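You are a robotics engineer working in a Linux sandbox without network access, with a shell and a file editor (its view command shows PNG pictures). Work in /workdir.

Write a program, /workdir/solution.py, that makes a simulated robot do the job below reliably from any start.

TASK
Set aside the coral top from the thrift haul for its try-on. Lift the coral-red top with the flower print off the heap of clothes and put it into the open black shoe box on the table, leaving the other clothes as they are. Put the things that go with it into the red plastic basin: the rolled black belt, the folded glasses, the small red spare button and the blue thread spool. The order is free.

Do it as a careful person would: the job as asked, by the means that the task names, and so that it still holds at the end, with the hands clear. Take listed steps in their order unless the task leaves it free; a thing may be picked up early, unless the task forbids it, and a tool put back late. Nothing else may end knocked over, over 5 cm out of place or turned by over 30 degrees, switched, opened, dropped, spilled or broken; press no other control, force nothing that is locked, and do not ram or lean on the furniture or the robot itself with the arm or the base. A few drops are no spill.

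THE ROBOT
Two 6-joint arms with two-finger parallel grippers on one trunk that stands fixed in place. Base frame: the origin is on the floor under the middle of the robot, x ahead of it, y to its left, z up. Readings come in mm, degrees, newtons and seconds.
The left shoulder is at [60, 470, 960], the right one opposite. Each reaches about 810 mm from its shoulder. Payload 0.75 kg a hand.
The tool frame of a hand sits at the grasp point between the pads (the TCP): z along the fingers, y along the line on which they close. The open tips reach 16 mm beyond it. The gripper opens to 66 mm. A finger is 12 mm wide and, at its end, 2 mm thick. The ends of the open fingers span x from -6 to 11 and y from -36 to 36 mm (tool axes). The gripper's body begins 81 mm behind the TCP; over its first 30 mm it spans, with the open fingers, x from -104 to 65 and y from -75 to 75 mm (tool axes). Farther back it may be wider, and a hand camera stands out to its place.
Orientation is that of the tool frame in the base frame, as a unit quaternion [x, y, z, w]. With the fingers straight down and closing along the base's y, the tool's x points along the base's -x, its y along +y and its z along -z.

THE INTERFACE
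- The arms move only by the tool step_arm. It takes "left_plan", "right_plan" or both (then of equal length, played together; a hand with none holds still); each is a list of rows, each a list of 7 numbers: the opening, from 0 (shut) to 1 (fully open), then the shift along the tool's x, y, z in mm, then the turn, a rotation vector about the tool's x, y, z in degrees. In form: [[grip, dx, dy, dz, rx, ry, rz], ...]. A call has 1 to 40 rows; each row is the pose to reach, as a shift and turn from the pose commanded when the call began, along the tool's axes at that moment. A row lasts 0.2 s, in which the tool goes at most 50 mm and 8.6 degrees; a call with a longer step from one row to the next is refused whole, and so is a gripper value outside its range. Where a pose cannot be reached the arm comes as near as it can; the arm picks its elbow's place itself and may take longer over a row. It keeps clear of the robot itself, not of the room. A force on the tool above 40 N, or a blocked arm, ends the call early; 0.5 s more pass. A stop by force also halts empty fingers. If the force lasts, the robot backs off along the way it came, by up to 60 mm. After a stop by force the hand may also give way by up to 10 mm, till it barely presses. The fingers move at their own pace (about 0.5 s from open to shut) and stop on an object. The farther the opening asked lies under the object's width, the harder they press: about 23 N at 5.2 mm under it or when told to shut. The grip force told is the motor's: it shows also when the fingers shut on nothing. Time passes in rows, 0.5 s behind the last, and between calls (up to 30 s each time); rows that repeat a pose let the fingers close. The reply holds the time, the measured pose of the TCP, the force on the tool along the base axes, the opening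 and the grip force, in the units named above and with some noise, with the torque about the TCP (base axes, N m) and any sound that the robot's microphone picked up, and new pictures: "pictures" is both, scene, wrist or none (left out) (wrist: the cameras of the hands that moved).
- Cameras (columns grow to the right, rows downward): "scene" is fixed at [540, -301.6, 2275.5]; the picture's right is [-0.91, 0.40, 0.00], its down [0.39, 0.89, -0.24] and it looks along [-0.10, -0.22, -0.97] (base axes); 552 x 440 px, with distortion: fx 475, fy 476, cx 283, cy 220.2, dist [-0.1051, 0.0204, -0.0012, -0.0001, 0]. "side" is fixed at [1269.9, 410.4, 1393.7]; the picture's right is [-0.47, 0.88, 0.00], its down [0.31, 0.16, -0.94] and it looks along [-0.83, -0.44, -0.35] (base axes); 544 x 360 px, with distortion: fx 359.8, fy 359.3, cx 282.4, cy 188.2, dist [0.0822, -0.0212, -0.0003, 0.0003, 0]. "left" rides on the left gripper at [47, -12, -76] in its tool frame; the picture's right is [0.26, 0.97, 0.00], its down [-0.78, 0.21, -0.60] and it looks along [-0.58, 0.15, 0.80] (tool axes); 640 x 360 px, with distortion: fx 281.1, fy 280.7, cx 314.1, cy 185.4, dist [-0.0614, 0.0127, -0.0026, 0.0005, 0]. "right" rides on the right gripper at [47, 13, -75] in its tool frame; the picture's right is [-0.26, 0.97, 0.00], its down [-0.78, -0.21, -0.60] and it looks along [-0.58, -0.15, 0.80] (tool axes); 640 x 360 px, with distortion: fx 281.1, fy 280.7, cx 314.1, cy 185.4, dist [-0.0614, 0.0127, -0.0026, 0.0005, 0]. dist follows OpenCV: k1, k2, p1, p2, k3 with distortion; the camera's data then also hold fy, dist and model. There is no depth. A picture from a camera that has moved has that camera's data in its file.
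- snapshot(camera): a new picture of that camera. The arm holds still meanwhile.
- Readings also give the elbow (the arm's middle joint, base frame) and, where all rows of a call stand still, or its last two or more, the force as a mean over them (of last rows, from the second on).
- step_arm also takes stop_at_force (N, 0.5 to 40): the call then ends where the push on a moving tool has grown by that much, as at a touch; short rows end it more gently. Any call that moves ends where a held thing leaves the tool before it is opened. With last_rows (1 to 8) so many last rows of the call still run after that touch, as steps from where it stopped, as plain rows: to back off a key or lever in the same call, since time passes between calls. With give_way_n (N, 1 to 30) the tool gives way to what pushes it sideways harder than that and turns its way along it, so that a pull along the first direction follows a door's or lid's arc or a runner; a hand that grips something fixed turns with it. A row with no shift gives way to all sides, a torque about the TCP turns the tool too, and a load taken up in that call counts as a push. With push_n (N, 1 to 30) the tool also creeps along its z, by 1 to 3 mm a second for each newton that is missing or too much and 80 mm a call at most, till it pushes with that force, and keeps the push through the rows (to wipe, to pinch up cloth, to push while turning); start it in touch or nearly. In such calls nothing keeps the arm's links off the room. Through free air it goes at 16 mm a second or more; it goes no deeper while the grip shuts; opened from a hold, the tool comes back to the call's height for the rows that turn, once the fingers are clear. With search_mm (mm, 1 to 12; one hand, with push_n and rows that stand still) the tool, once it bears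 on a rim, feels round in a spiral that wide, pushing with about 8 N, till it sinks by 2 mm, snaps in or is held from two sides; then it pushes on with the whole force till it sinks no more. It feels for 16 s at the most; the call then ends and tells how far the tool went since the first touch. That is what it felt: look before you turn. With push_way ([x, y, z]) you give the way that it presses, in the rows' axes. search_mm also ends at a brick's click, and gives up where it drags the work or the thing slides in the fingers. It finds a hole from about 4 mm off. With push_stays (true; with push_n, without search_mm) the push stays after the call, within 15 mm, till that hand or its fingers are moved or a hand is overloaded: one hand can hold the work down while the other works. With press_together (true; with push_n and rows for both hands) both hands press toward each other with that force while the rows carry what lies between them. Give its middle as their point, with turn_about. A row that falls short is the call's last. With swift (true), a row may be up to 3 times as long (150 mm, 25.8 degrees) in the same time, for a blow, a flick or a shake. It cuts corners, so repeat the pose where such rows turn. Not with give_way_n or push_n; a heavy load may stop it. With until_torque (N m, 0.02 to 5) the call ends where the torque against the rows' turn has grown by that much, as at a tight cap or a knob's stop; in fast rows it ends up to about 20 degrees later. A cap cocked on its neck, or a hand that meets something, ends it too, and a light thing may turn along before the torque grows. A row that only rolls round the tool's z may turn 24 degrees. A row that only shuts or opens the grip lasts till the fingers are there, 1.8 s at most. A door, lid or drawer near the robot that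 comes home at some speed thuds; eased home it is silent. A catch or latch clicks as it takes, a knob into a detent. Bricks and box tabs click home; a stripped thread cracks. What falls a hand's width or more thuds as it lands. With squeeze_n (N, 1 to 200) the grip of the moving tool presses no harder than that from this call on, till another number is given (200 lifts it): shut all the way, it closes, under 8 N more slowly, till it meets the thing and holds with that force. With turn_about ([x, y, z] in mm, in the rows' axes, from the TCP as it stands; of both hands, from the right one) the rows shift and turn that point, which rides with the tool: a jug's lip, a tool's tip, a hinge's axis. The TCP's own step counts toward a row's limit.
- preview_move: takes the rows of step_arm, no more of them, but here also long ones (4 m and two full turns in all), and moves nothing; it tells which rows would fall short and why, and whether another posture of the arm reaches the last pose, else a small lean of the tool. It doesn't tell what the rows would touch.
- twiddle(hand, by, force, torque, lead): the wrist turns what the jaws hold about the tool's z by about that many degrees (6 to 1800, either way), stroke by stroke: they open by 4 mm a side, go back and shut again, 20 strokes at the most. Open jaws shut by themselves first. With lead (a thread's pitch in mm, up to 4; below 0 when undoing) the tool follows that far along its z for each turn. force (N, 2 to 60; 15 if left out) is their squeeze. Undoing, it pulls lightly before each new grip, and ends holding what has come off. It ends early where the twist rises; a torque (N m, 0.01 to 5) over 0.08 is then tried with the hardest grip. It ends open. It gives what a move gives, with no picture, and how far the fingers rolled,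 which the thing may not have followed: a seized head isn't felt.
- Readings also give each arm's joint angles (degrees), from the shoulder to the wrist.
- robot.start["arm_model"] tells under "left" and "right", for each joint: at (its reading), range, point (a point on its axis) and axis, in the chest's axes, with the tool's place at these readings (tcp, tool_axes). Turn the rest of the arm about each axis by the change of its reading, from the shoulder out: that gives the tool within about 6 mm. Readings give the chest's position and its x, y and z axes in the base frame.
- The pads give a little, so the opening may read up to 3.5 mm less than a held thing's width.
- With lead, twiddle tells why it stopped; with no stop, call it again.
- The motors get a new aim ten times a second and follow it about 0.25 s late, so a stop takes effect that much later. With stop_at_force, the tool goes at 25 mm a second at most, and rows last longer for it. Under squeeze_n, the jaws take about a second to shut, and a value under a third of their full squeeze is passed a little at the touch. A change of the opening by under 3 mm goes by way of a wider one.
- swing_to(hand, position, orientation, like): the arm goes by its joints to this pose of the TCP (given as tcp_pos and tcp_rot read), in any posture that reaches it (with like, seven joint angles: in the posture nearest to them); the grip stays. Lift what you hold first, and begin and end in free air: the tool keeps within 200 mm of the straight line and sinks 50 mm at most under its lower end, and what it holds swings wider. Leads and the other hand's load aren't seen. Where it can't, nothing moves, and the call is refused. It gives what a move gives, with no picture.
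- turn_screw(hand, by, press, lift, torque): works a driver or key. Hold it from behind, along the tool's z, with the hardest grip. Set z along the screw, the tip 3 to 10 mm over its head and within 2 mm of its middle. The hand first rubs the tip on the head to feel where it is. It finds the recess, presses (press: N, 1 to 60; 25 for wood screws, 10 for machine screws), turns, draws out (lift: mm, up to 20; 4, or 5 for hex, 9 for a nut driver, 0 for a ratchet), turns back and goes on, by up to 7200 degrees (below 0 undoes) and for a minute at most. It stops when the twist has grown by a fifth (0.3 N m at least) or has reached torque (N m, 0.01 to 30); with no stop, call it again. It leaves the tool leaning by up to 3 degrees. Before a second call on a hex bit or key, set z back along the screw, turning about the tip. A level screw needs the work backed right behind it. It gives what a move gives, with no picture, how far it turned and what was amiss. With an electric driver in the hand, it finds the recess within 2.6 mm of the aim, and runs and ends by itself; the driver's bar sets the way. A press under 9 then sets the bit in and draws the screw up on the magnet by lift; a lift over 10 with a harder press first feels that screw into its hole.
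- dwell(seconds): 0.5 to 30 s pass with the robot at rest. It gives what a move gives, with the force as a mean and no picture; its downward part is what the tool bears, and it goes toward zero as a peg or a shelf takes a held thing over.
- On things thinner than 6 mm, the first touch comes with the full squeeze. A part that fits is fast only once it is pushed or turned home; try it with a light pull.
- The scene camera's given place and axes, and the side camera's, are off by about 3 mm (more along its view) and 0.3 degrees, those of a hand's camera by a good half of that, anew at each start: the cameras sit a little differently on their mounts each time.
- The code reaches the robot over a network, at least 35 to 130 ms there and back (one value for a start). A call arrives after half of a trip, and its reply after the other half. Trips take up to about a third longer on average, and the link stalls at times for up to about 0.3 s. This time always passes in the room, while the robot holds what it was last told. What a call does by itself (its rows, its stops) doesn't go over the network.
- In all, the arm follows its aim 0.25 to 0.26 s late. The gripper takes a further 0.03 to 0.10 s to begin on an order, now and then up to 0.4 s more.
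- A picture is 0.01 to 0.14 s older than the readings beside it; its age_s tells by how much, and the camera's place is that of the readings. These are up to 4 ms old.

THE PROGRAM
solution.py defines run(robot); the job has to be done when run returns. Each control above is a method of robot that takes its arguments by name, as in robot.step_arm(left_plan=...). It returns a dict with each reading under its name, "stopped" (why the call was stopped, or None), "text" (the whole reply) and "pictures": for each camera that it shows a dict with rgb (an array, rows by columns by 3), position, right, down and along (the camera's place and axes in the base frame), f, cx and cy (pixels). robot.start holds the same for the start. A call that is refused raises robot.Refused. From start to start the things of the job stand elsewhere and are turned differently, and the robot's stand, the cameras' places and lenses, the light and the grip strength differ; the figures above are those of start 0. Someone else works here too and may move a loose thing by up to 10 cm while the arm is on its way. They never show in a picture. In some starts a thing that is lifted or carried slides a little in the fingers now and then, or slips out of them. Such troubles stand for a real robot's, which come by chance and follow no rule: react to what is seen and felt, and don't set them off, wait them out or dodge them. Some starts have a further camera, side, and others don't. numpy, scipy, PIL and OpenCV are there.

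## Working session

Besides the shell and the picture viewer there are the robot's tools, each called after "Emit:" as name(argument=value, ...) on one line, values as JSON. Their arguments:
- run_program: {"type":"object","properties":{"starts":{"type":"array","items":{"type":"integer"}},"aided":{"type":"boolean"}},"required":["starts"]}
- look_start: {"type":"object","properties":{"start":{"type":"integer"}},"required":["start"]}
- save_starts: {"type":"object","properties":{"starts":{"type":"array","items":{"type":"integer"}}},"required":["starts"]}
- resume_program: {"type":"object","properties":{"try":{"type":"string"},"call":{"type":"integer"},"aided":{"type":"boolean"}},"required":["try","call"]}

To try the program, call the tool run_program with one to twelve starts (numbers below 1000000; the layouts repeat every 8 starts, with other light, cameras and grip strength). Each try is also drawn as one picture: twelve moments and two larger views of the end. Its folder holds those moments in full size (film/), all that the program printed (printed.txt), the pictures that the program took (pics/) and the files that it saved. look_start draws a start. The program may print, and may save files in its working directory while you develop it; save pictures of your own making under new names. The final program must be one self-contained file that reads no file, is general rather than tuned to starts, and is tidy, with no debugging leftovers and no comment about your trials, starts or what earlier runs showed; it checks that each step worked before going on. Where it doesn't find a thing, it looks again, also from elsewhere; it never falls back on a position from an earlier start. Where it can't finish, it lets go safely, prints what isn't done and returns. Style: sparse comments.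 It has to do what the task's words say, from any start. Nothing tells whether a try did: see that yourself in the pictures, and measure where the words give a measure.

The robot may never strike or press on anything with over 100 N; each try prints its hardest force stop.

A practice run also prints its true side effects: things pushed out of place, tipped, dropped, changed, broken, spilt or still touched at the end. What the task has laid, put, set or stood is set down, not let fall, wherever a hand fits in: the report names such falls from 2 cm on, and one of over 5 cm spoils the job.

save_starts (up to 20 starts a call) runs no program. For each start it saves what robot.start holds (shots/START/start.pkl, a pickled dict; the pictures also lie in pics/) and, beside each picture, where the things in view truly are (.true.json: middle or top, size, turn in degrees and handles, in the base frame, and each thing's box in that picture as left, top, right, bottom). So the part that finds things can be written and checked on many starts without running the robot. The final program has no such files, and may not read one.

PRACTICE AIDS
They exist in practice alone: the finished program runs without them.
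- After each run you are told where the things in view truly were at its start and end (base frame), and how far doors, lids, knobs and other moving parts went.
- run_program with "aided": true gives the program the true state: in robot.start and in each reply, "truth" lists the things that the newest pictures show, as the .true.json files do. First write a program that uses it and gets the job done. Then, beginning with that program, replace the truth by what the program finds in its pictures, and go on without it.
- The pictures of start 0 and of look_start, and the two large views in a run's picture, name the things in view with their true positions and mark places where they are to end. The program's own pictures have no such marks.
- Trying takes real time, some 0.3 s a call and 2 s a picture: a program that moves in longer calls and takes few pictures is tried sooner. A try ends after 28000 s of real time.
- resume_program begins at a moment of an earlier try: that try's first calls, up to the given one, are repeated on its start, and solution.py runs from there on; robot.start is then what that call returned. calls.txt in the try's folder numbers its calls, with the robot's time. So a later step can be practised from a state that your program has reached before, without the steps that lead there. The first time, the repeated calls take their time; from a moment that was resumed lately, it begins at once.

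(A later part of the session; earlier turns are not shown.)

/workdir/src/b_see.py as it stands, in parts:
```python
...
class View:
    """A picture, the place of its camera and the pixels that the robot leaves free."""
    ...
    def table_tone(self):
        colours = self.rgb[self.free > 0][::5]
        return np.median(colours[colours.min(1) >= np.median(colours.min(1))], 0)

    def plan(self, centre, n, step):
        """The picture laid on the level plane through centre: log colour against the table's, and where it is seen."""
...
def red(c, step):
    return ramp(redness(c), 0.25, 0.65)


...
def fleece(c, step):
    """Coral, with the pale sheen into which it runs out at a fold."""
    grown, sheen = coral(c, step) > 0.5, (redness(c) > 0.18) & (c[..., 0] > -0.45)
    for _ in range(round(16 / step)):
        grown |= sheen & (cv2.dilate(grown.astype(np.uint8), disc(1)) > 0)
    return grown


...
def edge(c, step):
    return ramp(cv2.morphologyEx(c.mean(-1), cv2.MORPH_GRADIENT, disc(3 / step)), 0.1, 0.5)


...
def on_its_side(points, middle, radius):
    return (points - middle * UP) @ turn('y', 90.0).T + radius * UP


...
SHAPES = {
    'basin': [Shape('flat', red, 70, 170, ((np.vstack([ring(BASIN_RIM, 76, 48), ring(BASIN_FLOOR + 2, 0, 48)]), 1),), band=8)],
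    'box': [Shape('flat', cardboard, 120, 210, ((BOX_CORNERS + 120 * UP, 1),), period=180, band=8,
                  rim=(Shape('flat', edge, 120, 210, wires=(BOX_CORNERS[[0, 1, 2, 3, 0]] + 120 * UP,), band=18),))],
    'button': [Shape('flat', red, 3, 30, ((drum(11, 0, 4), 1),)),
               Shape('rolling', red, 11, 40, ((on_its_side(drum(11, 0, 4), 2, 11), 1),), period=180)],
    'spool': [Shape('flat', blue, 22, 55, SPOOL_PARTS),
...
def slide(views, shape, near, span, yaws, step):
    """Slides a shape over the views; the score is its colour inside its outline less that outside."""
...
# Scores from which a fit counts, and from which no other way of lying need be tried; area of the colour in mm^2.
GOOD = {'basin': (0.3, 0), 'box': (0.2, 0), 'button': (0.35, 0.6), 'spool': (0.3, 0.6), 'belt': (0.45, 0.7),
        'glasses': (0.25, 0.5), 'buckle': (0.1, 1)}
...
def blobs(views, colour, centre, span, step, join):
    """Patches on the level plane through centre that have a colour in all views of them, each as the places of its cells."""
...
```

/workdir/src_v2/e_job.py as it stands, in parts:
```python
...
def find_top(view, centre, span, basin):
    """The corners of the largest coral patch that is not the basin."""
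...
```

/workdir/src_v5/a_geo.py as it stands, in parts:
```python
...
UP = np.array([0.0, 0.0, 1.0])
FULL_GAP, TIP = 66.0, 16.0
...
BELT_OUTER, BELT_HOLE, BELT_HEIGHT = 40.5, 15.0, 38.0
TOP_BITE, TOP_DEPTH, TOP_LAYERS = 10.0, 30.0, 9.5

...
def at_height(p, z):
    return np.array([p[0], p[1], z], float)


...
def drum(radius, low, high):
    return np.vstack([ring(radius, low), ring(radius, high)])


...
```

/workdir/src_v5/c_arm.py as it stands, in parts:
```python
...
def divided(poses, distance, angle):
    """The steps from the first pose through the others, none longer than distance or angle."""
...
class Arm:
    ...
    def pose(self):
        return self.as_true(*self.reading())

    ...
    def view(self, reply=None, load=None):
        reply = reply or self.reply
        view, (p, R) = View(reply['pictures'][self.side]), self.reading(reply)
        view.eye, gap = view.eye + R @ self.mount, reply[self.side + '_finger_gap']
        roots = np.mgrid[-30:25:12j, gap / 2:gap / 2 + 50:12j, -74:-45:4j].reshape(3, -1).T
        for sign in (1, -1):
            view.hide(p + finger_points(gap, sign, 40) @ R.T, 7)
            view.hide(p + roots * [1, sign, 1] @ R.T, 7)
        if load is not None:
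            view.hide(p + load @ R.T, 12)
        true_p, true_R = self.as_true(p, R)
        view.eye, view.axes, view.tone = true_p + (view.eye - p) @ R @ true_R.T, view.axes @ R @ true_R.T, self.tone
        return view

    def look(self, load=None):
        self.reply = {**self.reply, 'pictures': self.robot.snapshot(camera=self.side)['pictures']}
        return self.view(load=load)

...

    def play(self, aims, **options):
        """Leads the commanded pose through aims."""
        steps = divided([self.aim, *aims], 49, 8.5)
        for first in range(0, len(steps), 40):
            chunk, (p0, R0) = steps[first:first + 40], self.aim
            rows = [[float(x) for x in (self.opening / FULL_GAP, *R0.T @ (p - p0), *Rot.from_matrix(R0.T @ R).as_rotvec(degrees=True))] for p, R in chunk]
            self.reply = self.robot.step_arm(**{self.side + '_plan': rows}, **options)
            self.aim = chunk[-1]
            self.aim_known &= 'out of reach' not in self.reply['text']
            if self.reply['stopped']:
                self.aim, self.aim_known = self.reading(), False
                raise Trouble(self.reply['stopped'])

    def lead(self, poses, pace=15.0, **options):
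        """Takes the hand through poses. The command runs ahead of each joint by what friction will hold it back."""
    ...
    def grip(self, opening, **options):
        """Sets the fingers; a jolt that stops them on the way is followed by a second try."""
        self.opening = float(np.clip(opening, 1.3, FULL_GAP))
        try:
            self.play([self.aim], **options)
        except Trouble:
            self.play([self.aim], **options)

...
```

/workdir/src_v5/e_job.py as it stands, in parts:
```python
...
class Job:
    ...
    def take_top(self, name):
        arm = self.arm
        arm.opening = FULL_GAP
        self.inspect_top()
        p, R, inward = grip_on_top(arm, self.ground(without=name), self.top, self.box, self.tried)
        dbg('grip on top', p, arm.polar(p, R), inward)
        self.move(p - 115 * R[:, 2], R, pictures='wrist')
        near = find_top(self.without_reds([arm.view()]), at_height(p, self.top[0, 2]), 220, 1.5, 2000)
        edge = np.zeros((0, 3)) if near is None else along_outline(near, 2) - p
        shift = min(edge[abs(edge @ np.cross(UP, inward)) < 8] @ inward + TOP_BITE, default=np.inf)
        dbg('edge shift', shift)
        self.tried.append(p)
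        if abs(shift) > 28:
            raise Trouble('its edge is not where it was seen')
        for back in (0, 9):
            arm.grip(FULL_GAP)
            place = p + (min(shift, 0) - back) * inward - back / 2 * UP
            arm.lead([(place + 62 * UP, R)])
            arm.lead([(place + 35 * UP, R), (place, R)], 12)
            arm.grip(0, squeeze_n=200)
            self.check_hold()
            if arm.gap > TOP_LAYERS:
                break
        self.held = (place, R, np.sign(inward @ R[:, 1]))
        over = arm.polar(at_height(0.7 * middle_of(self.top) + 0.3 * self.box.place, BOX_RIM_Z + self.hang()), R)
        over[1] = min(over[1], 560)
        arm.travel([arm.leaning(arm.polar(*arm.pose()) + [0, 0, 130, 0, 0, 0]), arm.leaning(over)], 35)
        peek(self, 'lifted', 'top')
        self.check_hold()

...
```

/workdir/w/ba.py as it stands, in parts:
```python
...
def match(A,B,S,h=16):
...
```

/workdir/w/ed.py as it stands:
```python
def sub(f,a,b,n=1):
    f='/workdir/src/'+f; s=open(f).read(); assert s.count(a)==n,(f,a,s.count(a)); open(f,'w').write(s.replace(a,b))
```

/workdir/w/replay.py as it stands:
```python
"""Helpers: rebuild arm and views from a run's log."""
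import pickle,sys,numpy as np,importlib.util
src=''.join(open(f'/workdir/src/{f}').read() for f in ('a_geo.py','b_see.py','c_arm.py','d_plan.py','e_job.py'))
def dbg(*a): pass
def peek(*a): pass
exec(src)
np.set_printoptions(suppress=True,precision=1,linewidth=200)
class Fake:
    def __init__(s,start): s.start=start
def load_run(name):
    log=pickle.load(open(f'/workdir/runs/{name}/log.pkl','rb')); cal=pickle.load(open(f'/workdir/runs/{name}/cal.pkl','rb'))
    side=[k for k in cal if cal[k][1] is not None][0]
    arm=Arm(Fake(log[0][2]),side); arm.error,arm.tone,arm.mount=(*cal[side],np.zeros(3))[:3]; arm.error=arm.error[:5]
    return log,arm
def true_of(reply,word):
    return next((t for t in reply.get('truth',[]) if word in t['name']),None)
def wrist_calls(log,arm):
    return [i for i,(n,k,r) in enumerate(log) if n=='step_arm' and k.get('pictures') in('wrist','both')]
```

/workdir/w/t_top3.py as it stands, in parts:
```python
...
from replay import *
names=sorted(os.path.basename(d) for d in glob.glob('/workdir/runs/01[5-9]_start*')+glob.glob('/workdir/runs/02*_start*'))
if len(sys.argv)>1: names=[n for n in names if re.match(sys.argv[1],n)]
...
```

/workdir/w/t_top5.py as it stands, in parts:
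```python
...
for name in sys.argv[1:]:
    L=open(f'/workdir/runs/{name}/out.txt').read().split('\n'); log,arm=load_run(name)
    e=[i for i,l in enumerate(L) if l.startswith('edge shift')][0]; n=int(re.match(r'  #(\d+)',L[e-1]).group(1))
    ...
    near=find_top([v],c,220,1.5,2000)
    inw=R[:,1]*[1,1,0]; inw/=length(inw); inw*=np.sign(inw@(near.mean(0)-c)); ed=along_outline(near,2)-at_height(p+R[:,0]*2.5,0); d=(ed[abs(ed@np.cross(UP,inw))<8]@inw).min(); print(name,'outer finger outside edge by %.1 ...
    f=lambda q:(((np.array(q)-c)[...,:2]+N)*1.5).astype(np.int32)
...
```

View /workdir/w/t2.png

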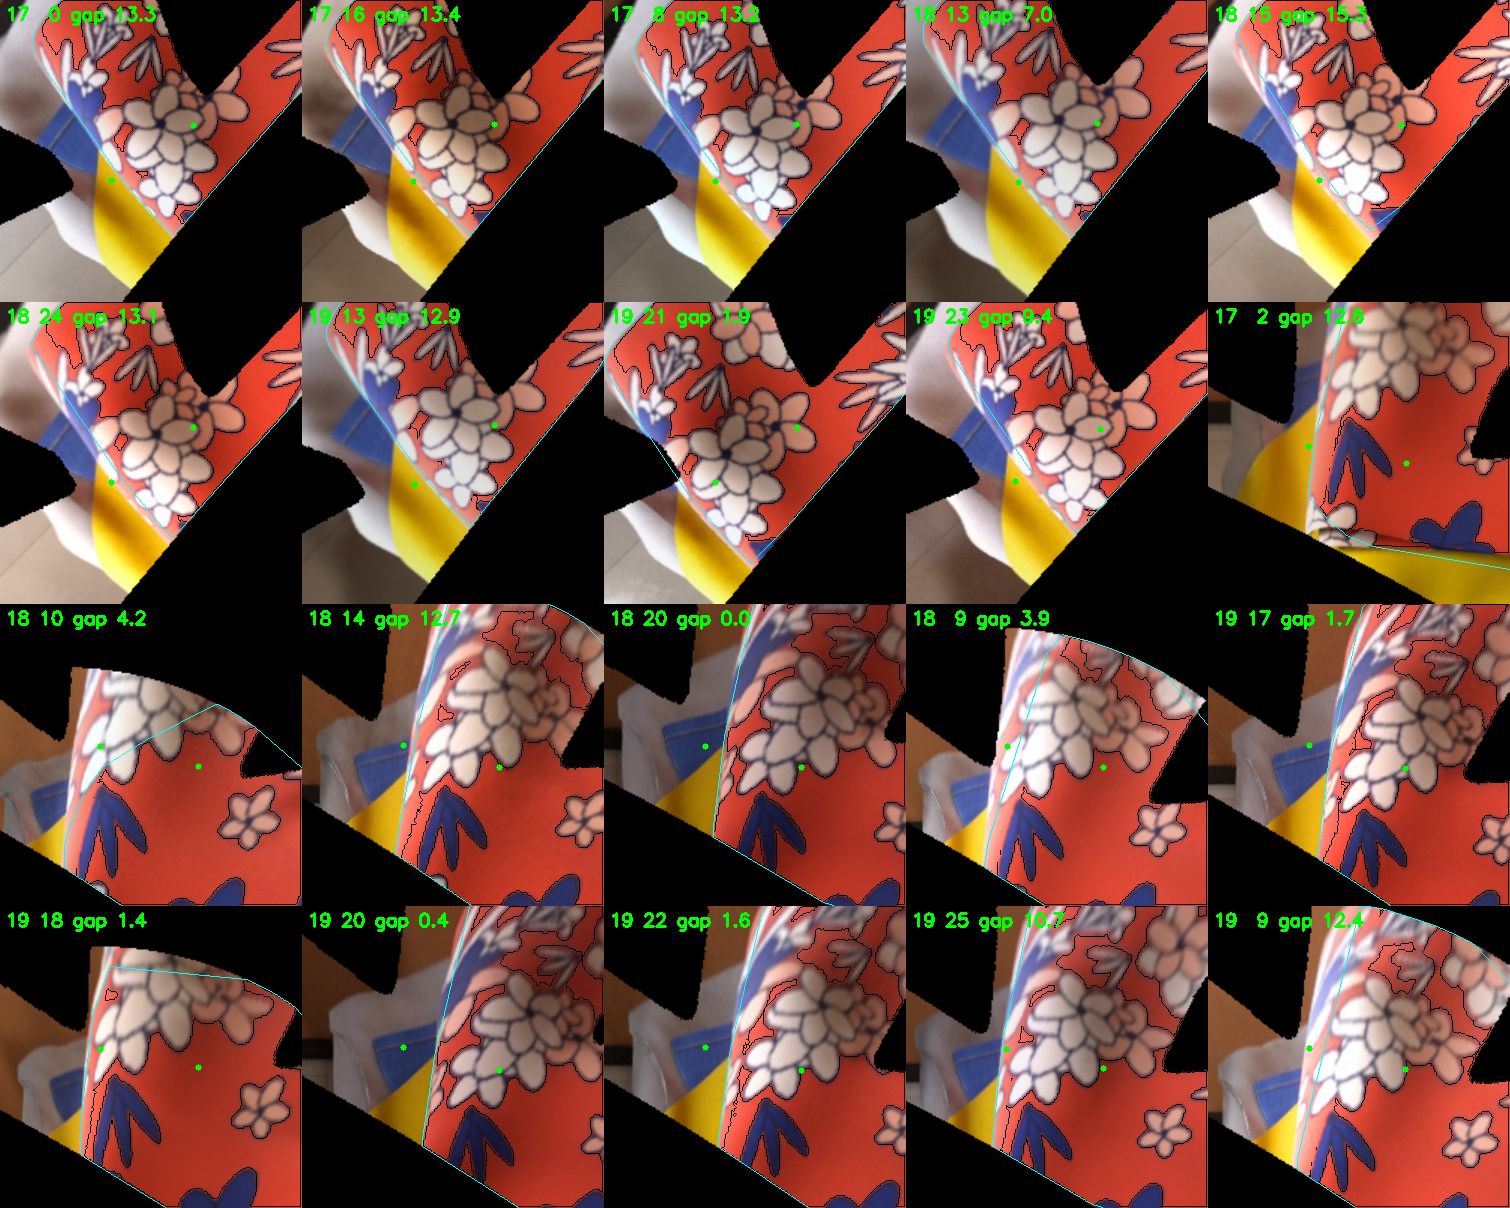

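```bash
cd /workdir && sed -i 's/for _ in range(round(16 \/ step)):/for _ in range(round(40 \/ step)):/; s/(redness(c) > 0.18) \& (c\[..., 0\] > -0.45)/(redness(c) > 0.14) \& (c[..., 0] > -0.3)/' src/b_see.py && python3 - <<'EOF'
s=open('/workdir/w/t_top5.py').read()
s=s.replace("print(name,'outer finger outside edge by %.1f'%(33+d),","cl=max(blobs([v],fleece,c,220,1.5,24),key=len)-at_height(p+R[:,0]*2.5,0); d2=(cl[abs(cl@np.cross(UP,inw))<35]@inw).min(); print(name,'outer finger outside edge by %.1f %.1f'%(33+d,33+d2),")
open('/workdir/w/t_top5.py','w').write(s)
EOF
python3 w/t_top5.py 017_start0 017_start16 017_start8 018_start13 018_start15 018_start24 019_start13 019_start21 019_start23 017_start2 018_start10 018_start14 018_start20 018_start9 019_start17 019_start18 019_start20 019_start22 019_start25 019_start9 | sort -k7 -n
```

```text
019_start21 outer finger outside edge by -21.5 -21.5 tip z 830 gap 1.9
019_start18 outer finger outside edge by -10.9 -11.2 tip z 842 gap 1.4
019_start25 outer finger outside edge by -4.7 -4.4 tip z 837 gap 10.7
018_start10 outer finger outside edge by -2.2 -14.4 tip z 838 gap 4.2
018_start9 outer finger outside edge by -1.8 -3.7 tip z 831 gap 3.9
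018_start15 outer finger outside edge by 0.7 0.6 tip z 825 gap 15.3
017_start16 outer finger outside edge by 1.1 1.1 tip z 826 gap 13.4
019_start9 outer finger outside edge by 1.6 3.3 tip z 834 gap 12.4
017_start8 outer finger outside edge by 2.1 2.2 tip z 824 gap 13.2
018_start13 outer finger outside edge by 2.1 2.1 tip z 836 gap 7.0
017_start2 outer finger outside edge by 3.0 3.1 tip z 835 gap 12.6
018_start24 outer finger outside edge by 3.4 3.4 tip z 828 gap 13.1
018_start14 outer finger outside edge by 4.0 4.2 tip z 837 gap 12.7
017_start0 outer finger outside edge by 5.9 6.0 tip z 826 gap 13.3
019_start23 outer finger outside edge by 7.4 7.7 tip z 826 gap 9.4
019_start13 outer finger outside edge by 7.7 7.6 tip z 827 gap 12.9
018_start20 outer finger outside edge by 12.0 11.5 tip z 842 gap 0.0
019_start17 outer finger outside edge by 14.0 15.0 tip z 831 gap 1.7
019_start22 outer finger outside edge by 16.1 16.6 tip z 835 gap 1.6
019_start20 outer finger outside edge by 20.9 21.3 tip z 838 gap 0.4
```

View /workdir/w/t2.png

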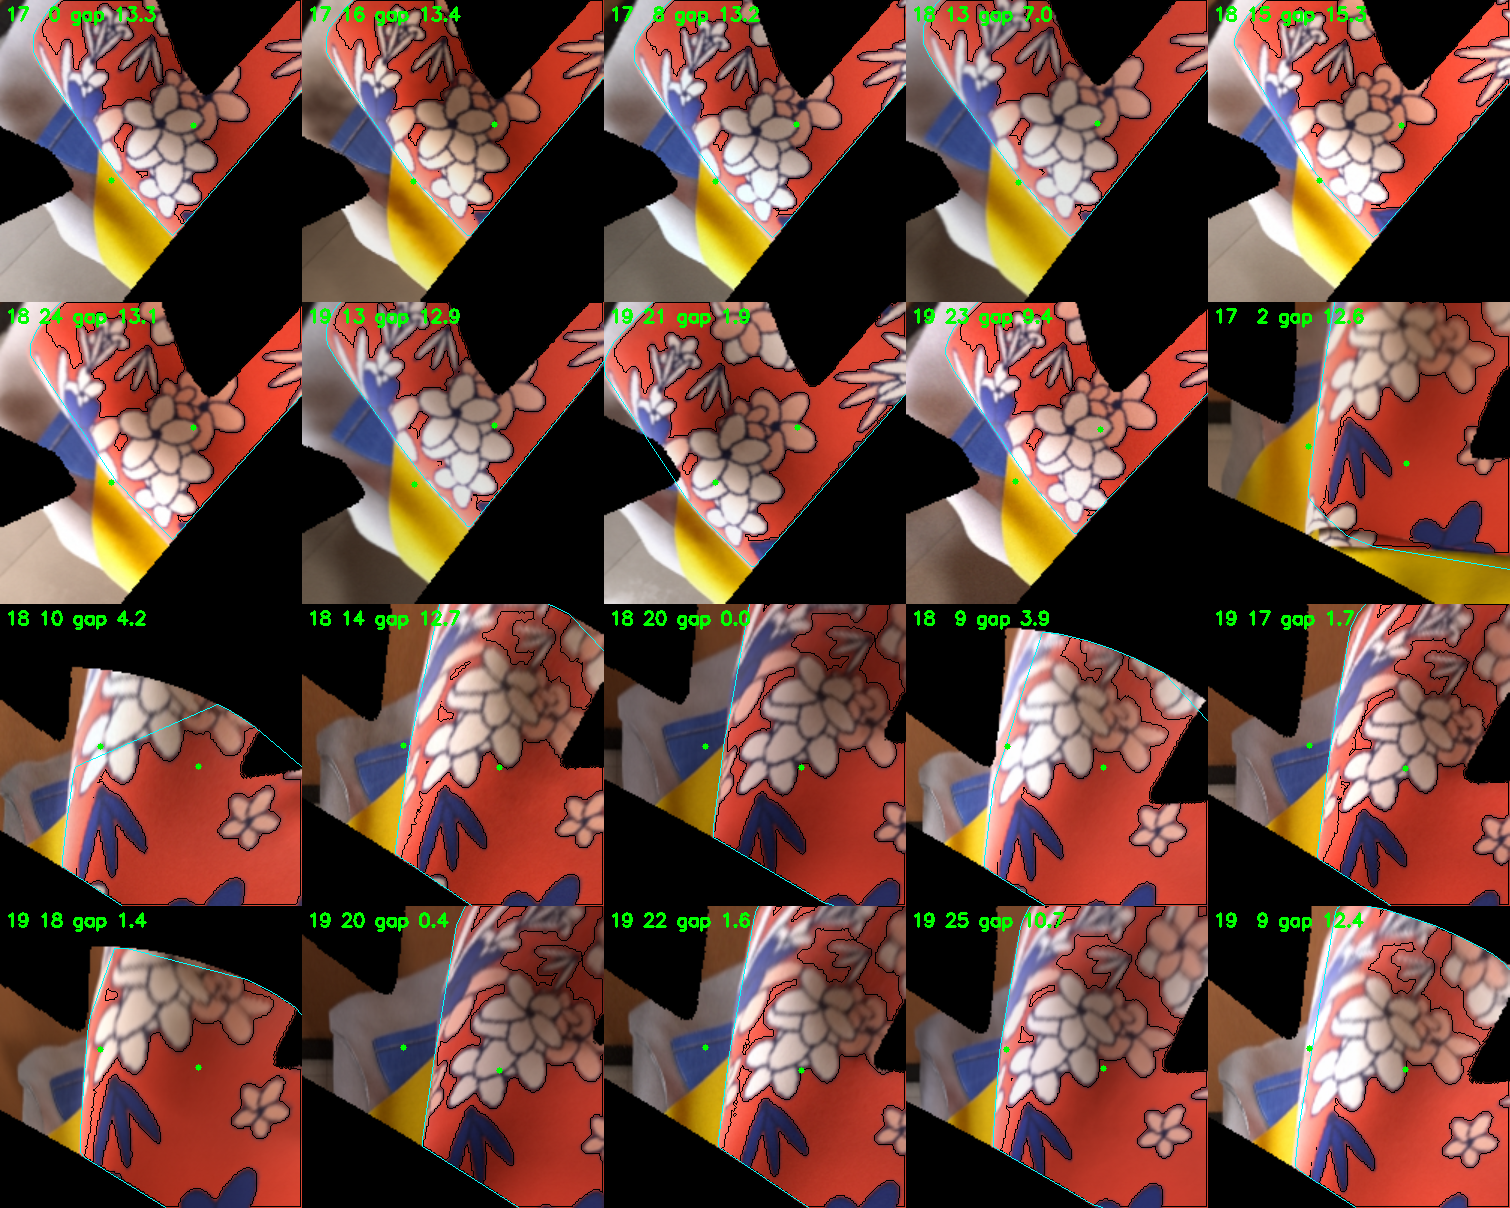

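```bash
cd /workdir && python3 - <<'EOF'
import sys; sys.path.insert(0,'w')
from ed import sub
sub('a_geo.py','TOP_BITE, TOP_DEPTH, TOP_LAYERS = 10.0, 30.0, 9.5','TOP_BITE, TOP_DEPTH, TOP_SWEEP, TOP_LAYERS = 25.0, 32.0, 11.0, 9.0')
sub('c_arm.py','''    def play(self, aims, **options):
        """Leads the commanded pose through aims."""
        steps = divided([self.aim, *aims], 49, 8.5)
        for first in range(0, len(steps), 40):
            chunk, (p0, R0) = steps[first:first + 40], self.aim
            rows = [[float(x) for x in (self.opening / FULL_GAP, *R0.T @ (p - p0), *Rot.from_matrix(R0.T @ R).as_rotvec(degrees=True))] for p, R in chunk]
''','''    def play(self, aims, narrowing=0.0, **options):
        """Leads the commanded pose through aims, with the fingers closing by narrowing at each step."""
        steps = divided([self.aim, *aims], 49, 8.5)
        for first in range(0, len(steps), 40):
            chunk, (p0, R0), rows = steps[first:first + 40], self.aim, []
            for p, R in chunk:
                self.opening -= narrowing
                rows.append([float(x) for x in (self.opening / FULL_GAP, *R0.T @ (p - p0), *Rot.from_matrix(R0.T @ R).as_rotvec(degrees=True))])
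''')
sub('e_job.py','''        shift = min(edge[abs(edge @ np.cross(UP, inward)) < 8] @ inward + TOP_BITE, default=np.inf)''','''        shift = min(edge[abs(edge @ np.cross(UP, inward)) < 35] @ inward + TOP_BITE, default=np.inf)''')
sub('e_job.py','''            place = p + (min(shift, 0) - back) * inward - back / 2 * UP
            arm.lead([(place + 62 * UP, R)])
            arm.lead([(place + 35 * UP, R), (place, R)], 12)
            arm.grip(0, squeeze_n=200)
''','''            place = p + (shift - back) * inward - back / 2 * UP
            arm.lead([(place + 62 * UP, R)])
            arm.lead([(place + 35 * UP, R), (place, R)], 12)
            dbg('plunged', (arm.pose()[0] - place) @ inward, (arm.pose()[0] - place)[2])
            # The inner finger pins the cloth while the outer one sweeps its edge up.
            arm.play([(arm.aim[0] + TOP_SWEEP * k / 3 * inward, arm.aim[1]) for k in (1, 2, 3)], narrowing=2 * TOP_SWEEP / 3, squeeze_n=200)
            arm.grip(0, squeeze_n=200)
''')
EOF
cat > w/t_top7.py <<'EOF'
import sys,glob,os,re; sys.path.insert(0,'/workdir/w')
from replay import *
import replay
tiles=[]
for name in sys.argv[1:]:
    L=open(f'/workdir/runs/{name}/out.txt').read().split('\n'); log,arm=load_run(name)
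    e=[i for i,l in enumerate(L) if l.startswith('top [')][0]; n=int(re.match(r'  #(\d+)',L[e-1]).group(1))
    ks=[k for k in wrist_calls(log,arm) if k<=n][-3:]; views=[arm.view(log[k][2]) for k in ks]
    mid=np.array(true_of(log[0][2],'coral')['centre']); 
    sc=View([r for nm,k,r in log[:n] if nm=='snapshot' and k['camera']=='scene'][-1]['pictures']['scene']); sc.tone=sc.table_tone()
    new=find_top(views,at_height(mid,860),300,2.0); news=find_top([sc],at_height(mid,860),300)
    fl=replay.fleece; replay.fleece=coral; old=find_top(views,at_height(mid,860),300,2.0); olds=find_top([sc],at_height(mid,860),300); replay.fleece=fl
    for v,a,b in ((views[0],old,new),(sc,olds,news)):
        c=at_height(mid,860); N=100; col,seen=v.plan(c,N,2.0); im=((np.exp(col)*(v.tone+4)-4)*seen[...,None]).clip(0,255).astype(np.uint8); im=cv2.resize(im,None,fx=1.25,fy=1.25)
        f=lambda q:(((np.array(q)-c)[...,:2]/2+N)*1.25).astype(np.int32)
        cv2.polylines(im,[f(a)],True,(0,0,0),1); cv2.polylines(im,[f(b)],True,(0,255,255),1)
        cv2.putText(im,name[1:3]+name[9:].rjust(3),(5,20),0,0.6,(0,255,0),2); tiles.append(im)
W=6
while len(tiles)%W: tiles.append(tiles[0]*0)
cv2.imwrite('/workdir/w/t2.png',np.vstack([np.hstack(tiles[i:i+W]) for i in range(0,len(tiles),W)])[...,::-1])
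EOF
python3 w/t_top7.py 017_start0 018_start15 019_start13 019_start21 017_start2 018_start10 018_start14 018_start9 019_start17 019_start18 019_start20 019_start9
```

```text
(no output)
```

View /workdir/w/t2.png

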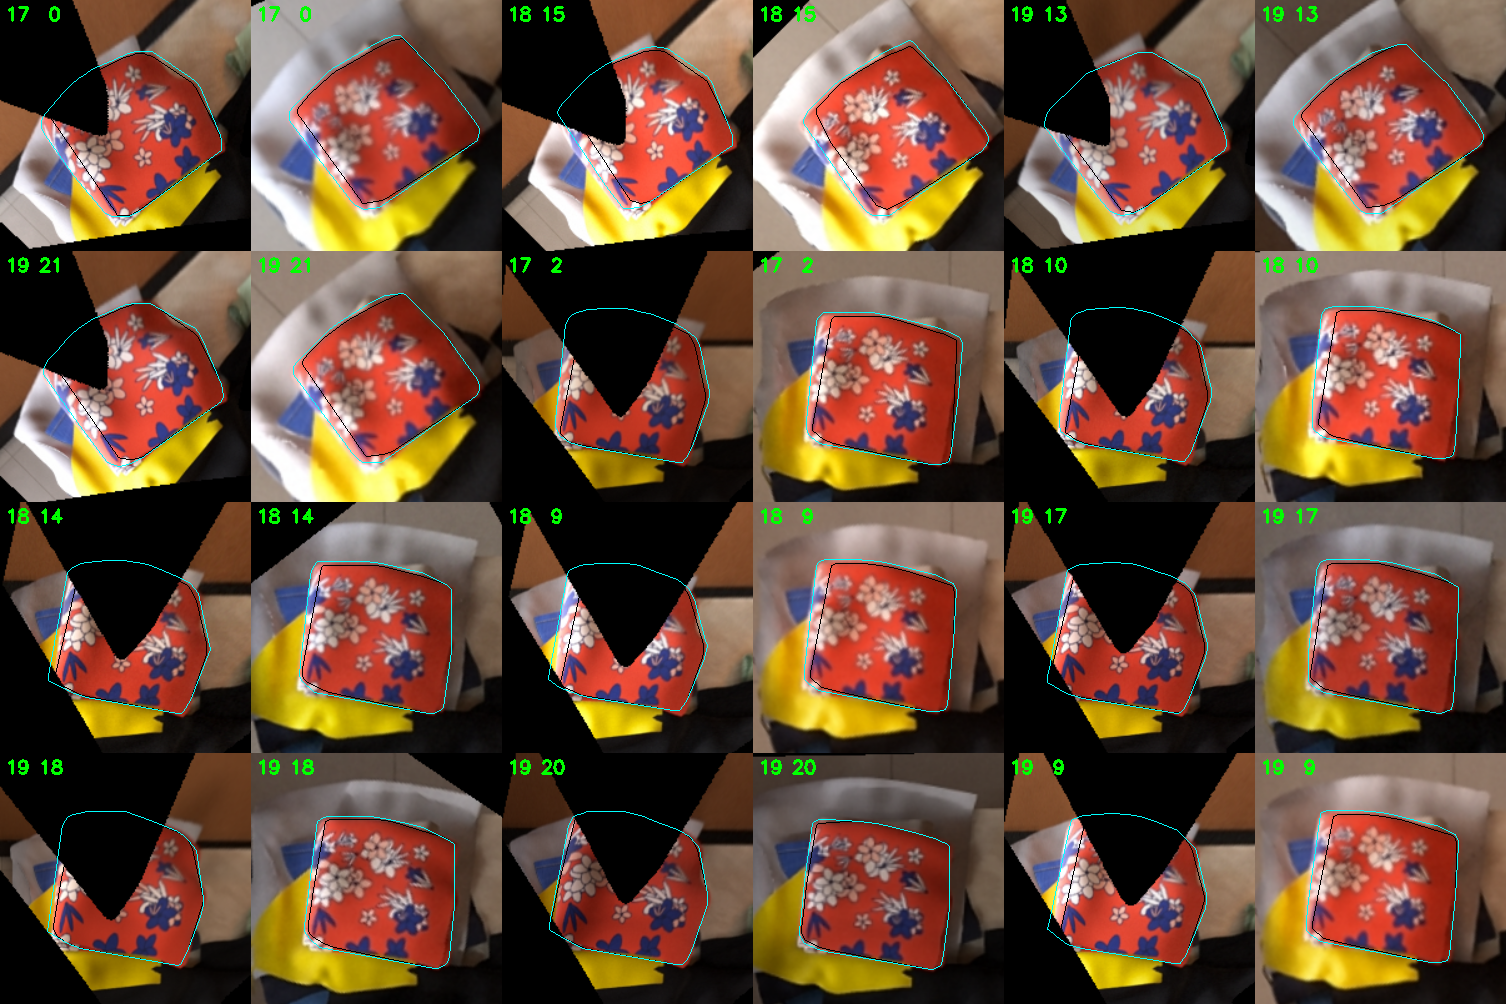

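```bash
cd /workdir && cat w/t_plan2.py; grep -E '^(basin|box |spot|inspect button|button|plan|cal)' runs/019_start32/out.txt | head -30 | cut -c1-200; cat runs/019_start32/printed.txt
```

```text
exec(open('/workdir/w/t_plan.py').read().split("    th=job.lying")[0]+"""
    th=job.lying['button']; g=grips_for('button',th); ground=job.ground('button'); p,R=g.on(th.place,th.yaw); hand=carried(p,R,hand_points(g.opening))
    c=pick_costs(job.arm,ground,th,g); lean=np.degrees(np.arccos(-R[:,2,2]*0.99999)).round(-0); out=[f'{s} fruit {apart(job.fruit.mean(0),th.place):.0f} basin {apart(job.basin.place,th.place):.0f}']
    for l in (0,5,10,15,20,25,30,35):
        k=np.nonzero(abs(lean-l)<1)[0]; i=k[c[k].argmin()]
        out.append(f"{l}:{c[i]:.0f}(sl{job.arm.slack(p[i]+70*UP,R[i]):.0f} m{[m for m in (2,6,10,18) if ground.rise(hand[i],m)>0.5][:1]})")
    return ' '.join(out)
for s in (0,3,5,7): print(one(s))
""")
cal 547 [ 0.2 -0.  -1.   0.5 -0.1] [ 2.2 -0.6  0.1]
basin [ 569.5 -744.7  760. ] 0.6979157 [ 567.6 -742.2  760. ] 0.37528723 4.447732
box [ 334.4 -714.8  760. ] 43.5 0.37202638
spot button (array([ 659.6, -654.4,  760. ]), 0, 'flat', np.float32(0.43635714), np.float32(4.290971))
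spot belt (array([ 602.5, -362.3,  760. ]), 0, 'flat', np.float32(0.67735994), np.float32(3.6556816))
spot spool (array([ 673.7, -584.6,  760. ]), 0, 'flat', np.float32(0.5737751), np.float32(3.8843424))
spot glasses (array([ 540.9, -523.2,  760. ]), np.float64(232.5), 'flat', np.float32(0.36672866), np.float32(5.175511))
box still [ 0.7 -0.2  0. ] 0.42821932 1.1922042
basin still [2.3 1.4 0. ] 0.5797696 1.5771418
inspect button [ 652.3 -652.   760. ] 162.0 rolling 0.72530234 2.0
button: the hand has no way to it
box still [ 0.5 -0.2  0. ] 0.4303115 1.1947693
basin still [2.3 1.5 0. ] 0.5857531 1.6535511
inspect button [ 652.1 -651.9  760. ] 162.0 rolling 0.7175549 2.0
button: the hand has no way to it
box still [ 0.6 -0.3  0. ] 0.4260298 1.184632
basin still [2.2 1.5 0. ] 0.57861066 1.6737065
inspect button [ 652.2 -651.9  760. ] 162.0 rolling 0.7248508 2.0
button: the hand has no way to it
box still [-0.7 -0.9  0. ] 0.4168613 2.0
basin still [-0.1  0.2  0. ] 0.737928 1.0631739
plan belt pick 2.202970240946895 [  9.3 530.3 794.5   8.4   5.4 -57.3] total 4.028979083262341 release [-10.5 -19.4   5. ] [-28.3 596.  799.5  -7.7  -6.4 129.9]
plan belt pick 2.202970240946895 [  9.7 535.5 796.3   8.5   5.3 -57.7] total 3.50706569993127 release [-10.5 -19.4   5. ] [-28.6 591.6 801.3  -7.6  -6.5 130.3]
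box still [-1.4 -1.8  0. ] 0.464141 1.3113861
basin still [-0.3 -4.1  0. ] 0.60177416 0.614442
box still [0.1 0.2 0. ] 0.43628013 1.3852776
basin still [-0.5  3.2  0. ] 0.51052505 1.187072
plan spool pick 2.7305345448653195 [-10.6 625.4 799.4  -1.1 -15.   -4.4] total 4.871096095151122 release [32. 32.  5.] [-24.  591.2 804.4  11.3  -9.8  49. ]
plan spool pick 2.7305345448653195 [-10.6 624.  796.7  -1.2 -15.   -4.4] total 5.924586992700838 release [36. 28.  5.] [-24.3 595.6 801.7  11.4  -9.8  49.3]
box still [-1.3 -1.5  0. ] 0.47563592 1.3279594
button: the hand has no way to it
button: the hand has no way to it
button: the hand has no way to it
button: the hand has no way to it
button: the hand has no way to it
button: the hand has no way to it
button: the hand has no way to it
button: the hand has no way to it
button: the hand has no way to it
Not done: the button into the basin, the top into the box.
```

```bash
cd /workdir && python3 - <<'EOF'
import sys,re; sys.path.insert(0,'w')
from replay import *
name='019_start32'; log,arm=load_run(name); L=open(f'runs/{name}/out.txt').read().split('\n')
e=[i for i,l in enumerate(L) if l.startswith('inspect button')][0]
ns=[int(re.match(r'  #(\d+)',l).group(1)) for l in L[:e] if re.match(r'  #\d+ n',l)][-2:]
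ims=[log[n][2]['pictures'][arm.side]['rgb'] for n in ns]
sc=[r for nm,k,r in log if nm=='snapshot' and k['camera']=='scene'][1]['pictures']['scene']
v=View(sc); v.tone=v.table_tone(); col,seen=v.plan(np.array([600,-600,800.]),180,2.0); im=((np.exp(col)*(v.tone+4)-4)).clip(0,255).astype(np.uint8)
im=cv2.resize(im[::-1],(720,720))
cv2.imwrite('w/t2.png',np.hstack([np.vstack(ims),im])[...,::-1])
for t in log[0][2]['truth']: print(t['name'],t.get('centre'),t.get('size'))
EOF
```

```text
rolled belt [618.0, -369.0, 779.0] [124.0, 86.0, 38.0]
red plastic basin [573.0, -743.0, 798.0] [184.0, 179.0, 76.0]
folded glasses [542.0, -523.0, 781.0] [138.0, 50.0, 41.0]
button [659.0, -653.0, 762.0] [22.0, 21.0, 4.0]
thread spool [674.0, -583.0, 781.0] [28.0, 28.0, 43.0]
coral print fleece top [44.0, -1079.0, 850.0] None
shoe box [334.0, -714.0, 820.0] [311.0, 191.0, 116.0]
```

View /workdir/w/t2.png

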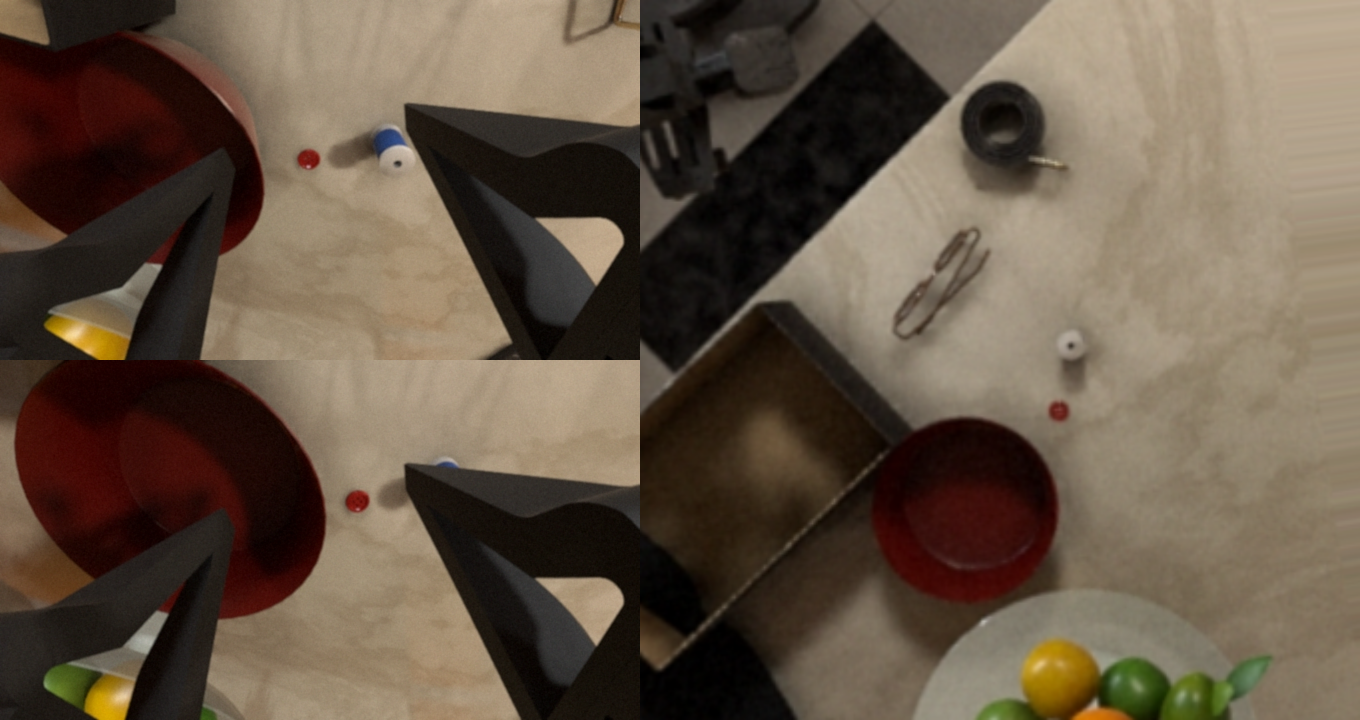

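```bash
cd /workdir && cat > w/t_btn.py <<'EOF'
import sys,glob,os,re; sys.path.insert(0,'/workdir/w')
from replay import *
names=sorted(os.path.basename(d) for d in glob.glob('/workdir/runs/01[6-9]_start*')+glob.glob('/workdir/runs/02*_start*'))
tiles=[]
for name in names:
    try: L=open(f'/workdir/runs/{name}/out.txt').read().split('\n')
    except Exception: continue
    es=[i for i,l in enumerate(L) if l.startswith('inspect button')]
    if not es: continue
    log,arm=load_run(name); wc=set(wrist_calls(log,arm)); last=None
    for e in es[:6]:
        ns=[n for n in [int(re.match(r'  #(\d+)',l).group(1)) for l in L[:e] if re.match(r'  #\d+ n',l)] if n in wc][-2:]
        t=true_of(log[ns[-1]][2],'button')
        if not t or t['centre']==last: continue
        last=t['centre']
        views=[arm.view(log[n][2]) for n in ns]; out=[]
        for sh in SHAPES['button']:
            f=slide(views,sh,np.array(t['centre']),24,np.arange(0,sh.period or 1,7.5),1.0); out.append(f"{sh.pose} {f.score:.2f} {(f.place-t['centre'])[:2].round()}")
        print(name,t['centre'],t.get('tilt'),*out)
        if name in ('019_start32','018_start20','019_start9'):
            for v in views:
                col,seen=v.plan(at_height(t['centre'],763),25,1.0); im=((np.exp(col)*(v.tone+4)-4)).clip(0,255).astype(np.uint8)
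                tiles.append(np.vstack([cv2.resize(im,(200,200)),cv2.resize(np.repeat((red(col,1)*255).astype(np.uint8)[...,None],3,2),(200,200))]))
cv2.imwrite('/workdir/w/t2.png',np.hstack(tiles)[...,::-1])
EOF
python3 w/t_btn.py
```

```text
016_start1 [433.0, 640.0, 762.0] 0 flat 0.68 [1. 1.] rolling 0.70 [-3. -2.]
016_start2 [543.0, 608.0, 762.0] 0 flat 0.63 [-0. -0.] rolling 0.65 [-5. -3.]
016_start2 [605.0, 397.0, 766.0] 0 flat 0.25 [3. 0.] rolling 0.24 [-10.  -6.]
016_start4 [535.0, 629.0, 762.0] 0 flat 0.59 [-3. -0.] rolling 0.63 [-7. -3.]
016_start5 [523.0, -615.0, 762.0] 0 flat 0.66 [2. 0.] rolling 0.67 [-3.  2.]
016_start6 [584.0, 600.0, 762.0] 0 flat 0.65 [-2.  2.] rolling 0.67 [-7.  0.]
016_start7 [656.0, -637.0, 762.0] 0 flat 0.59 [6. 2.] rolling 0.71 [0. 5.]
017_start7 [656.0, -637.0, 762.0] 0 flat 0.60 [7. 2.] rolling 0.62 [2. 4.]
017_start7 [646.0, -578.0, 762.0] 0 flat 0.64 [7. 2.] rolling 0.66 [2. 2.]
018_start10 [543.0, 608.0, 762.0] 0 flat 0.65 [ 2. -2.] rolling 0.64 [-3. -4.]
018_start11 [540.0, 591.0, 762.0] 0 flat 0.66 [-4.  2.] rolling 0.69 [-9.  0.]
018_start13 [523.0, -615.0, 762.0] 0 flat 0.64 [-3. -2.] rolling 0.71 [-7. -1.]
018_start13 [520.0, -607.0, 771.0] 90 flat 0.28 [ 6. -6.] rolling 0.50 [-3. -2.]
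018_start14 [584.0, 600.0, 762.0] 0 flat 0.63 [-1.  1.] rolling 0.65 [-5. -1.]
018_start15 [655.0, -637.0, 762.0] 0 flat 0.63 [6. 3.] rolling 0.72 [0. 5.]
018_start20 [535.0, 629.0, 762.0] 0 flat 0.70 [-1.  2.] rolling 0.71 [-5.  0.]
018_start20 [593.0, 570.0, 762.0] 0 flat 0.55 [0. 2.] rolling 0.62 [-6.  1.]
018_start24 [659.0, -653.0, 762.0] 0 flat 0.65 [-1. -2.] rolling 0.72 [-7.  0.]
018_start9 [433.0, 640.0, 762.0] 0 flat 0.64 [ 3. -1.] rolling 0.66 [-1. -3.]
018_start9 [435.0, 639.0, 762.0] 0 flat 0.64 [ 4. -1.] rolling 0.68 [-1. -3.]
019_start13 [523.0, -615.0, 762.0] 0 flat 0.62 [-0. -1.] rolling 0.67 [-5.  1.]
019_start20 [535.0, 629.0, 762.0] 0 flat 0.67 [-2.  0.] rolling 0.69 [-6. -2.]
019_start27 [540.0, 591.0, 762.0] 0 flat 0.63 [-1.  1.] rolling 0.68 [-6. -1.]
019_start32 [659.0, -653.0, 762.0] 0 flat 0.58 [-1. -1.] rolling 0.71 [-6.  1.]
019_start9 [433.0, 640.0, 762.0] 0 flat 0.66 [2. 0.] rolling 0.69 [-2. -2.]
```

View /workdir/w/t2.png

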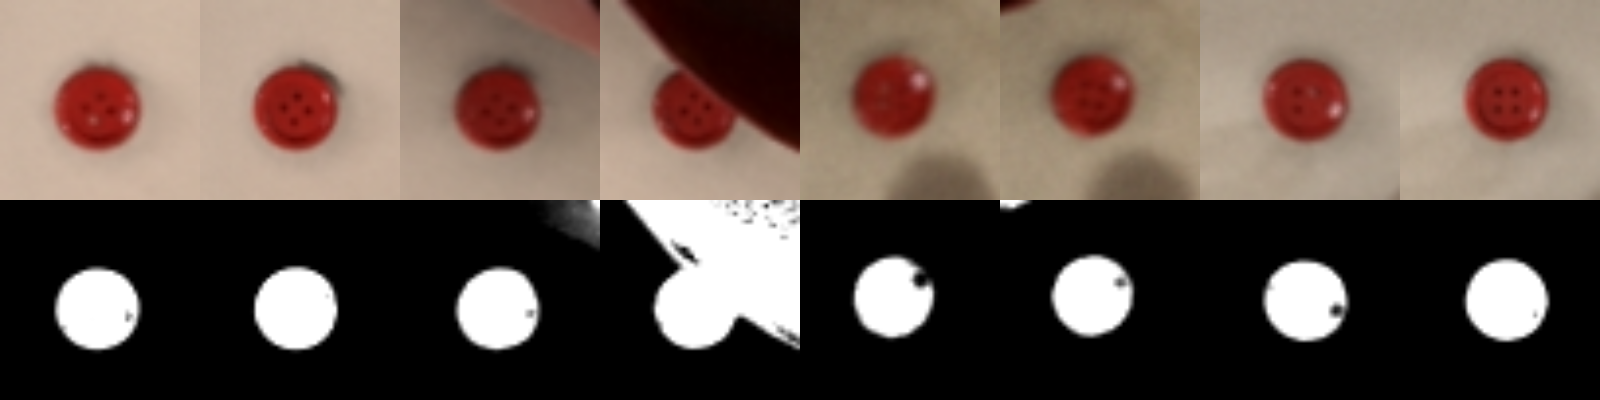

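```bash
cd /workdir && python3 - <<'EOF'
import sys; sys.path.insert(0,'w')
from ed import sub
sub('b_see.py',"((drum(11, 0, 4), 1),)),","((drum(9.8, 0, 4), 1),)),")
sub('b_see.py',"on_its_side(drum(11, 0, 4), 2, 11)","on_its_side(drum(9.8, 0, 4), 2, 11)")
sub('b_see.py',"'button': (0.35, 0.6)","'button': (0.35, 0.55)")
EOF
python3 w/t_btn.py; cat w/t_plan.py; python3 w/t_plan2.py
```

```text
016_start1 [433.0, 640.0, 762.0] 0 flat 0.83 [1. 1.] rolling 0.73 [-4. -2.]
016_start2 [543.0, 608.0, 762.0] 0 flat 0.80 [-1. -1.] rolling 0.70 [-6. -2.]
016_start2 [605.0, 397.0, 766.0] 0 flat 0.21 [ -6. -12.] rolling 0.30 [8. 6.]
016_start4 [535.0, 629.0, 762.0] 0 flat 0.77 [-3. -1.] rolling 0.68 [-8. -3.]
016_start5 [523.0, -615.0, 762.0] 0 flat 0.84 [2. 0.] rolling 0.72 [-3.  3.]
016_start6 [584.0, 600.0, 762.0] 0 flat 0.83 [-2.  2.] rolling 0.72 [-7.  0.]
016_start7 [656.0, -637.0, 762.0] 0 flat 0.77 [6. 3.] rolling 0.79 [0. 5.]
017_start7 [656.0, -637.0, 762.0] 0 flat 0.75 [7. 2.] rolling 0.67 [2. 5.]
017_start7 [646.0, -578.0, 762.0] 0 flat 0.80 [7. 2.] rolling 0.68 [2. 2.]
018_start10 [543.0, 608.0, 762.0] 0 flat 0.82 [ 1. -2.] rolling 0.69 [-4. -4.]
018_start11 [540.0, 591.0, 762.0] 0 flat 0.83 [-4.  2.] rolling 0.73 [-9.  0.]
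018_start13 [523.0, -615.0, 762.0] 0 flat 0.78 [-4. -2.] rolling 0.75 [-7. -1.]
018_start13 [520.0, -607.0, 771.0] 90 flat 0.36 [ 3. -5.] rolling 0.60 [-3. -2.]
018_start14 [584.0, 600.0, 762.0] 0 flat 0.81 [-1.  1.] rolling 0.69 [-7. -0.]
018_start15 [655.0, -637.0, 762.0] 0 flat 0.80 [6. 3.] rolling 0.77 [0. 5.]
018_start20 [535.0, 629.0, 762.0] 0 flat 0.84 [-1.  2.] rolling 0.74 [-5.  1.]
018_start20 [593.0, 570.0, 762.0] 0 flat 0.69 [-0.  2.] rolling 0.67 [-6.  1.]
018_start24 [659.0, -653.0, 762.0] 0 flat 0.81 [-1. -2.] rolling 0.79 [-7.  1.]
018_start9 [433.0, 640.0, 762.0] 0 flat 0.82 [ 3. -1.] rolling 0.70 [-2. -3.]
018_start9 [435.0, 639.0, 762.0] 0 flat 0.81 [ 3. -1.] rolling 0.72 [-1. -3.]
019_start13 [523.0, -615.0, 762.0] 0 flat 0.81 [-0. -1.] rolling 0.72 [-5.  1.]
019_start20 [535.0, 629.0, 762.0] 0 flat 0.84 [-2.  0.] rolling 0.74 [-7. -2.]
019_start27 [540.0, 591.0, 762.0] 0 flat 0.81 [-1.  1.] rolling 0.73 [-6. -1.]
019_start32 [659.0, -653.0, 762.0] 0 flat 0.76 [-1. -1.] rolling 0.79 [-7.  1.]
019_start9 [433.0, 640.0, 762.0] 0 flat 0.84 [2. 0.] rolling 0.73 [-3. -2.]
import sys,time; sys.path.insert(0,'/workdir/w')
import replay
from replay import *
from util import load,truth
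from multiprocessing import Pool
def one(s):
    cv2.setNumThreads(1)
    st=load(s); T=truth(s); f=Fake(st); f.Refused=KeyError; f.snapshot=lambda camera: st
    job=Job(f); at=lambda n: at_height(T[n]['centre'],760)
    job.basin=Thing(SHAPES['basin'][0],at('red plastic basin')); job.box=Thing(SHAPES['box'][0],at('shoe box'),T['shoe box']['yaw'])
    job.heap=at('coral print fleece top'); job.fruit=find_fruit(job.without_vessels([job.scene()])[0],job.basin.place,job.heap)
    job.arm=min(job.arms,key=lambda a:apart(a.shoulder,job.basin.place)); job.outward=bearing(job.basin.place-job.arm.shoulder)
    for n,k in (('button','button'),('belt','rolled belt'),('spool','thread spool'),('glasses','folded glasses')):
        if k in T: job.lying[n]=Thing(SHAPES[n][0],at(k),T[k]['yaw'])
    if 'button' not in job.lying: return ''
    th=job.lying['button']; g=job.choose_grip('button',th); g2,rel=job.release_for('button',th,g.tipped(np.arange(-40,41,5)))
    p,R=g[0].on(th.place,th.yaw); q,S=g2[0].on(rel.place,rel.yaw)
    return f"{s}:r{apart(p,job.arm.shoulder):.0f} lean{np.degrees(np.arccos(-R[2,2]*0.99999)):.0f}->{np.degrees(np.arccos(-S[2,2]*0.99999)):.0f} sl{job.arm.slack(p+70*UP,R):.0f}/{job.arm.slack(q+75*UP,S):.0f} z{rel.place[2]-765:.0f};"
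with Pool(2) as p: print(' '.join(p.map(one,range(8))))
0 fruit 320 basin 124 0:inf(sl-20 m[2]) 5:inf(sl-20 m[2]) 10:inf(sl-20 m[2]) 15:1035(sl12 m[2]) 20:1037(sl18 m[2]) 25:1041(sl22 m[2]) 30:47(sl2 m[10]) 35:42(sl8 m[10])
3 fruit 399 basin 142 0:1021(sl32 m[2]) 5:1025(sl35 m[2]) 10:1029(sl35 m[2]) 15:33(sl32 m[6]) 20:19(sl27 m[18]) 25:20(sl22 m[]) 30:25(sl25 m[]) 35:29(sl24 m[])
5 fruit 386 basin 137 0:1021(sl34 m[2]) 5:1025(sl37 m[2]) 10:1029(sl34 m[2]) 15:35(sl32 m[6]) 20:21(sl31 m[18]) 25:24(sl33 m[18]) 30:26(sl28 m[]) 35:29(sl30 m[])
7 fruit 325 basin 135 0:inf(sl-20 m[18]) 5:inf(sl-20 m[18]) 10:1032(sl4 m[2]) 15:1034(sl15 m[2]) 20:30(sl2 m[10]) 25:27(sl9 m[18]) 30:30(sl12 m[18]) 35:38(sl18 m[10])
```

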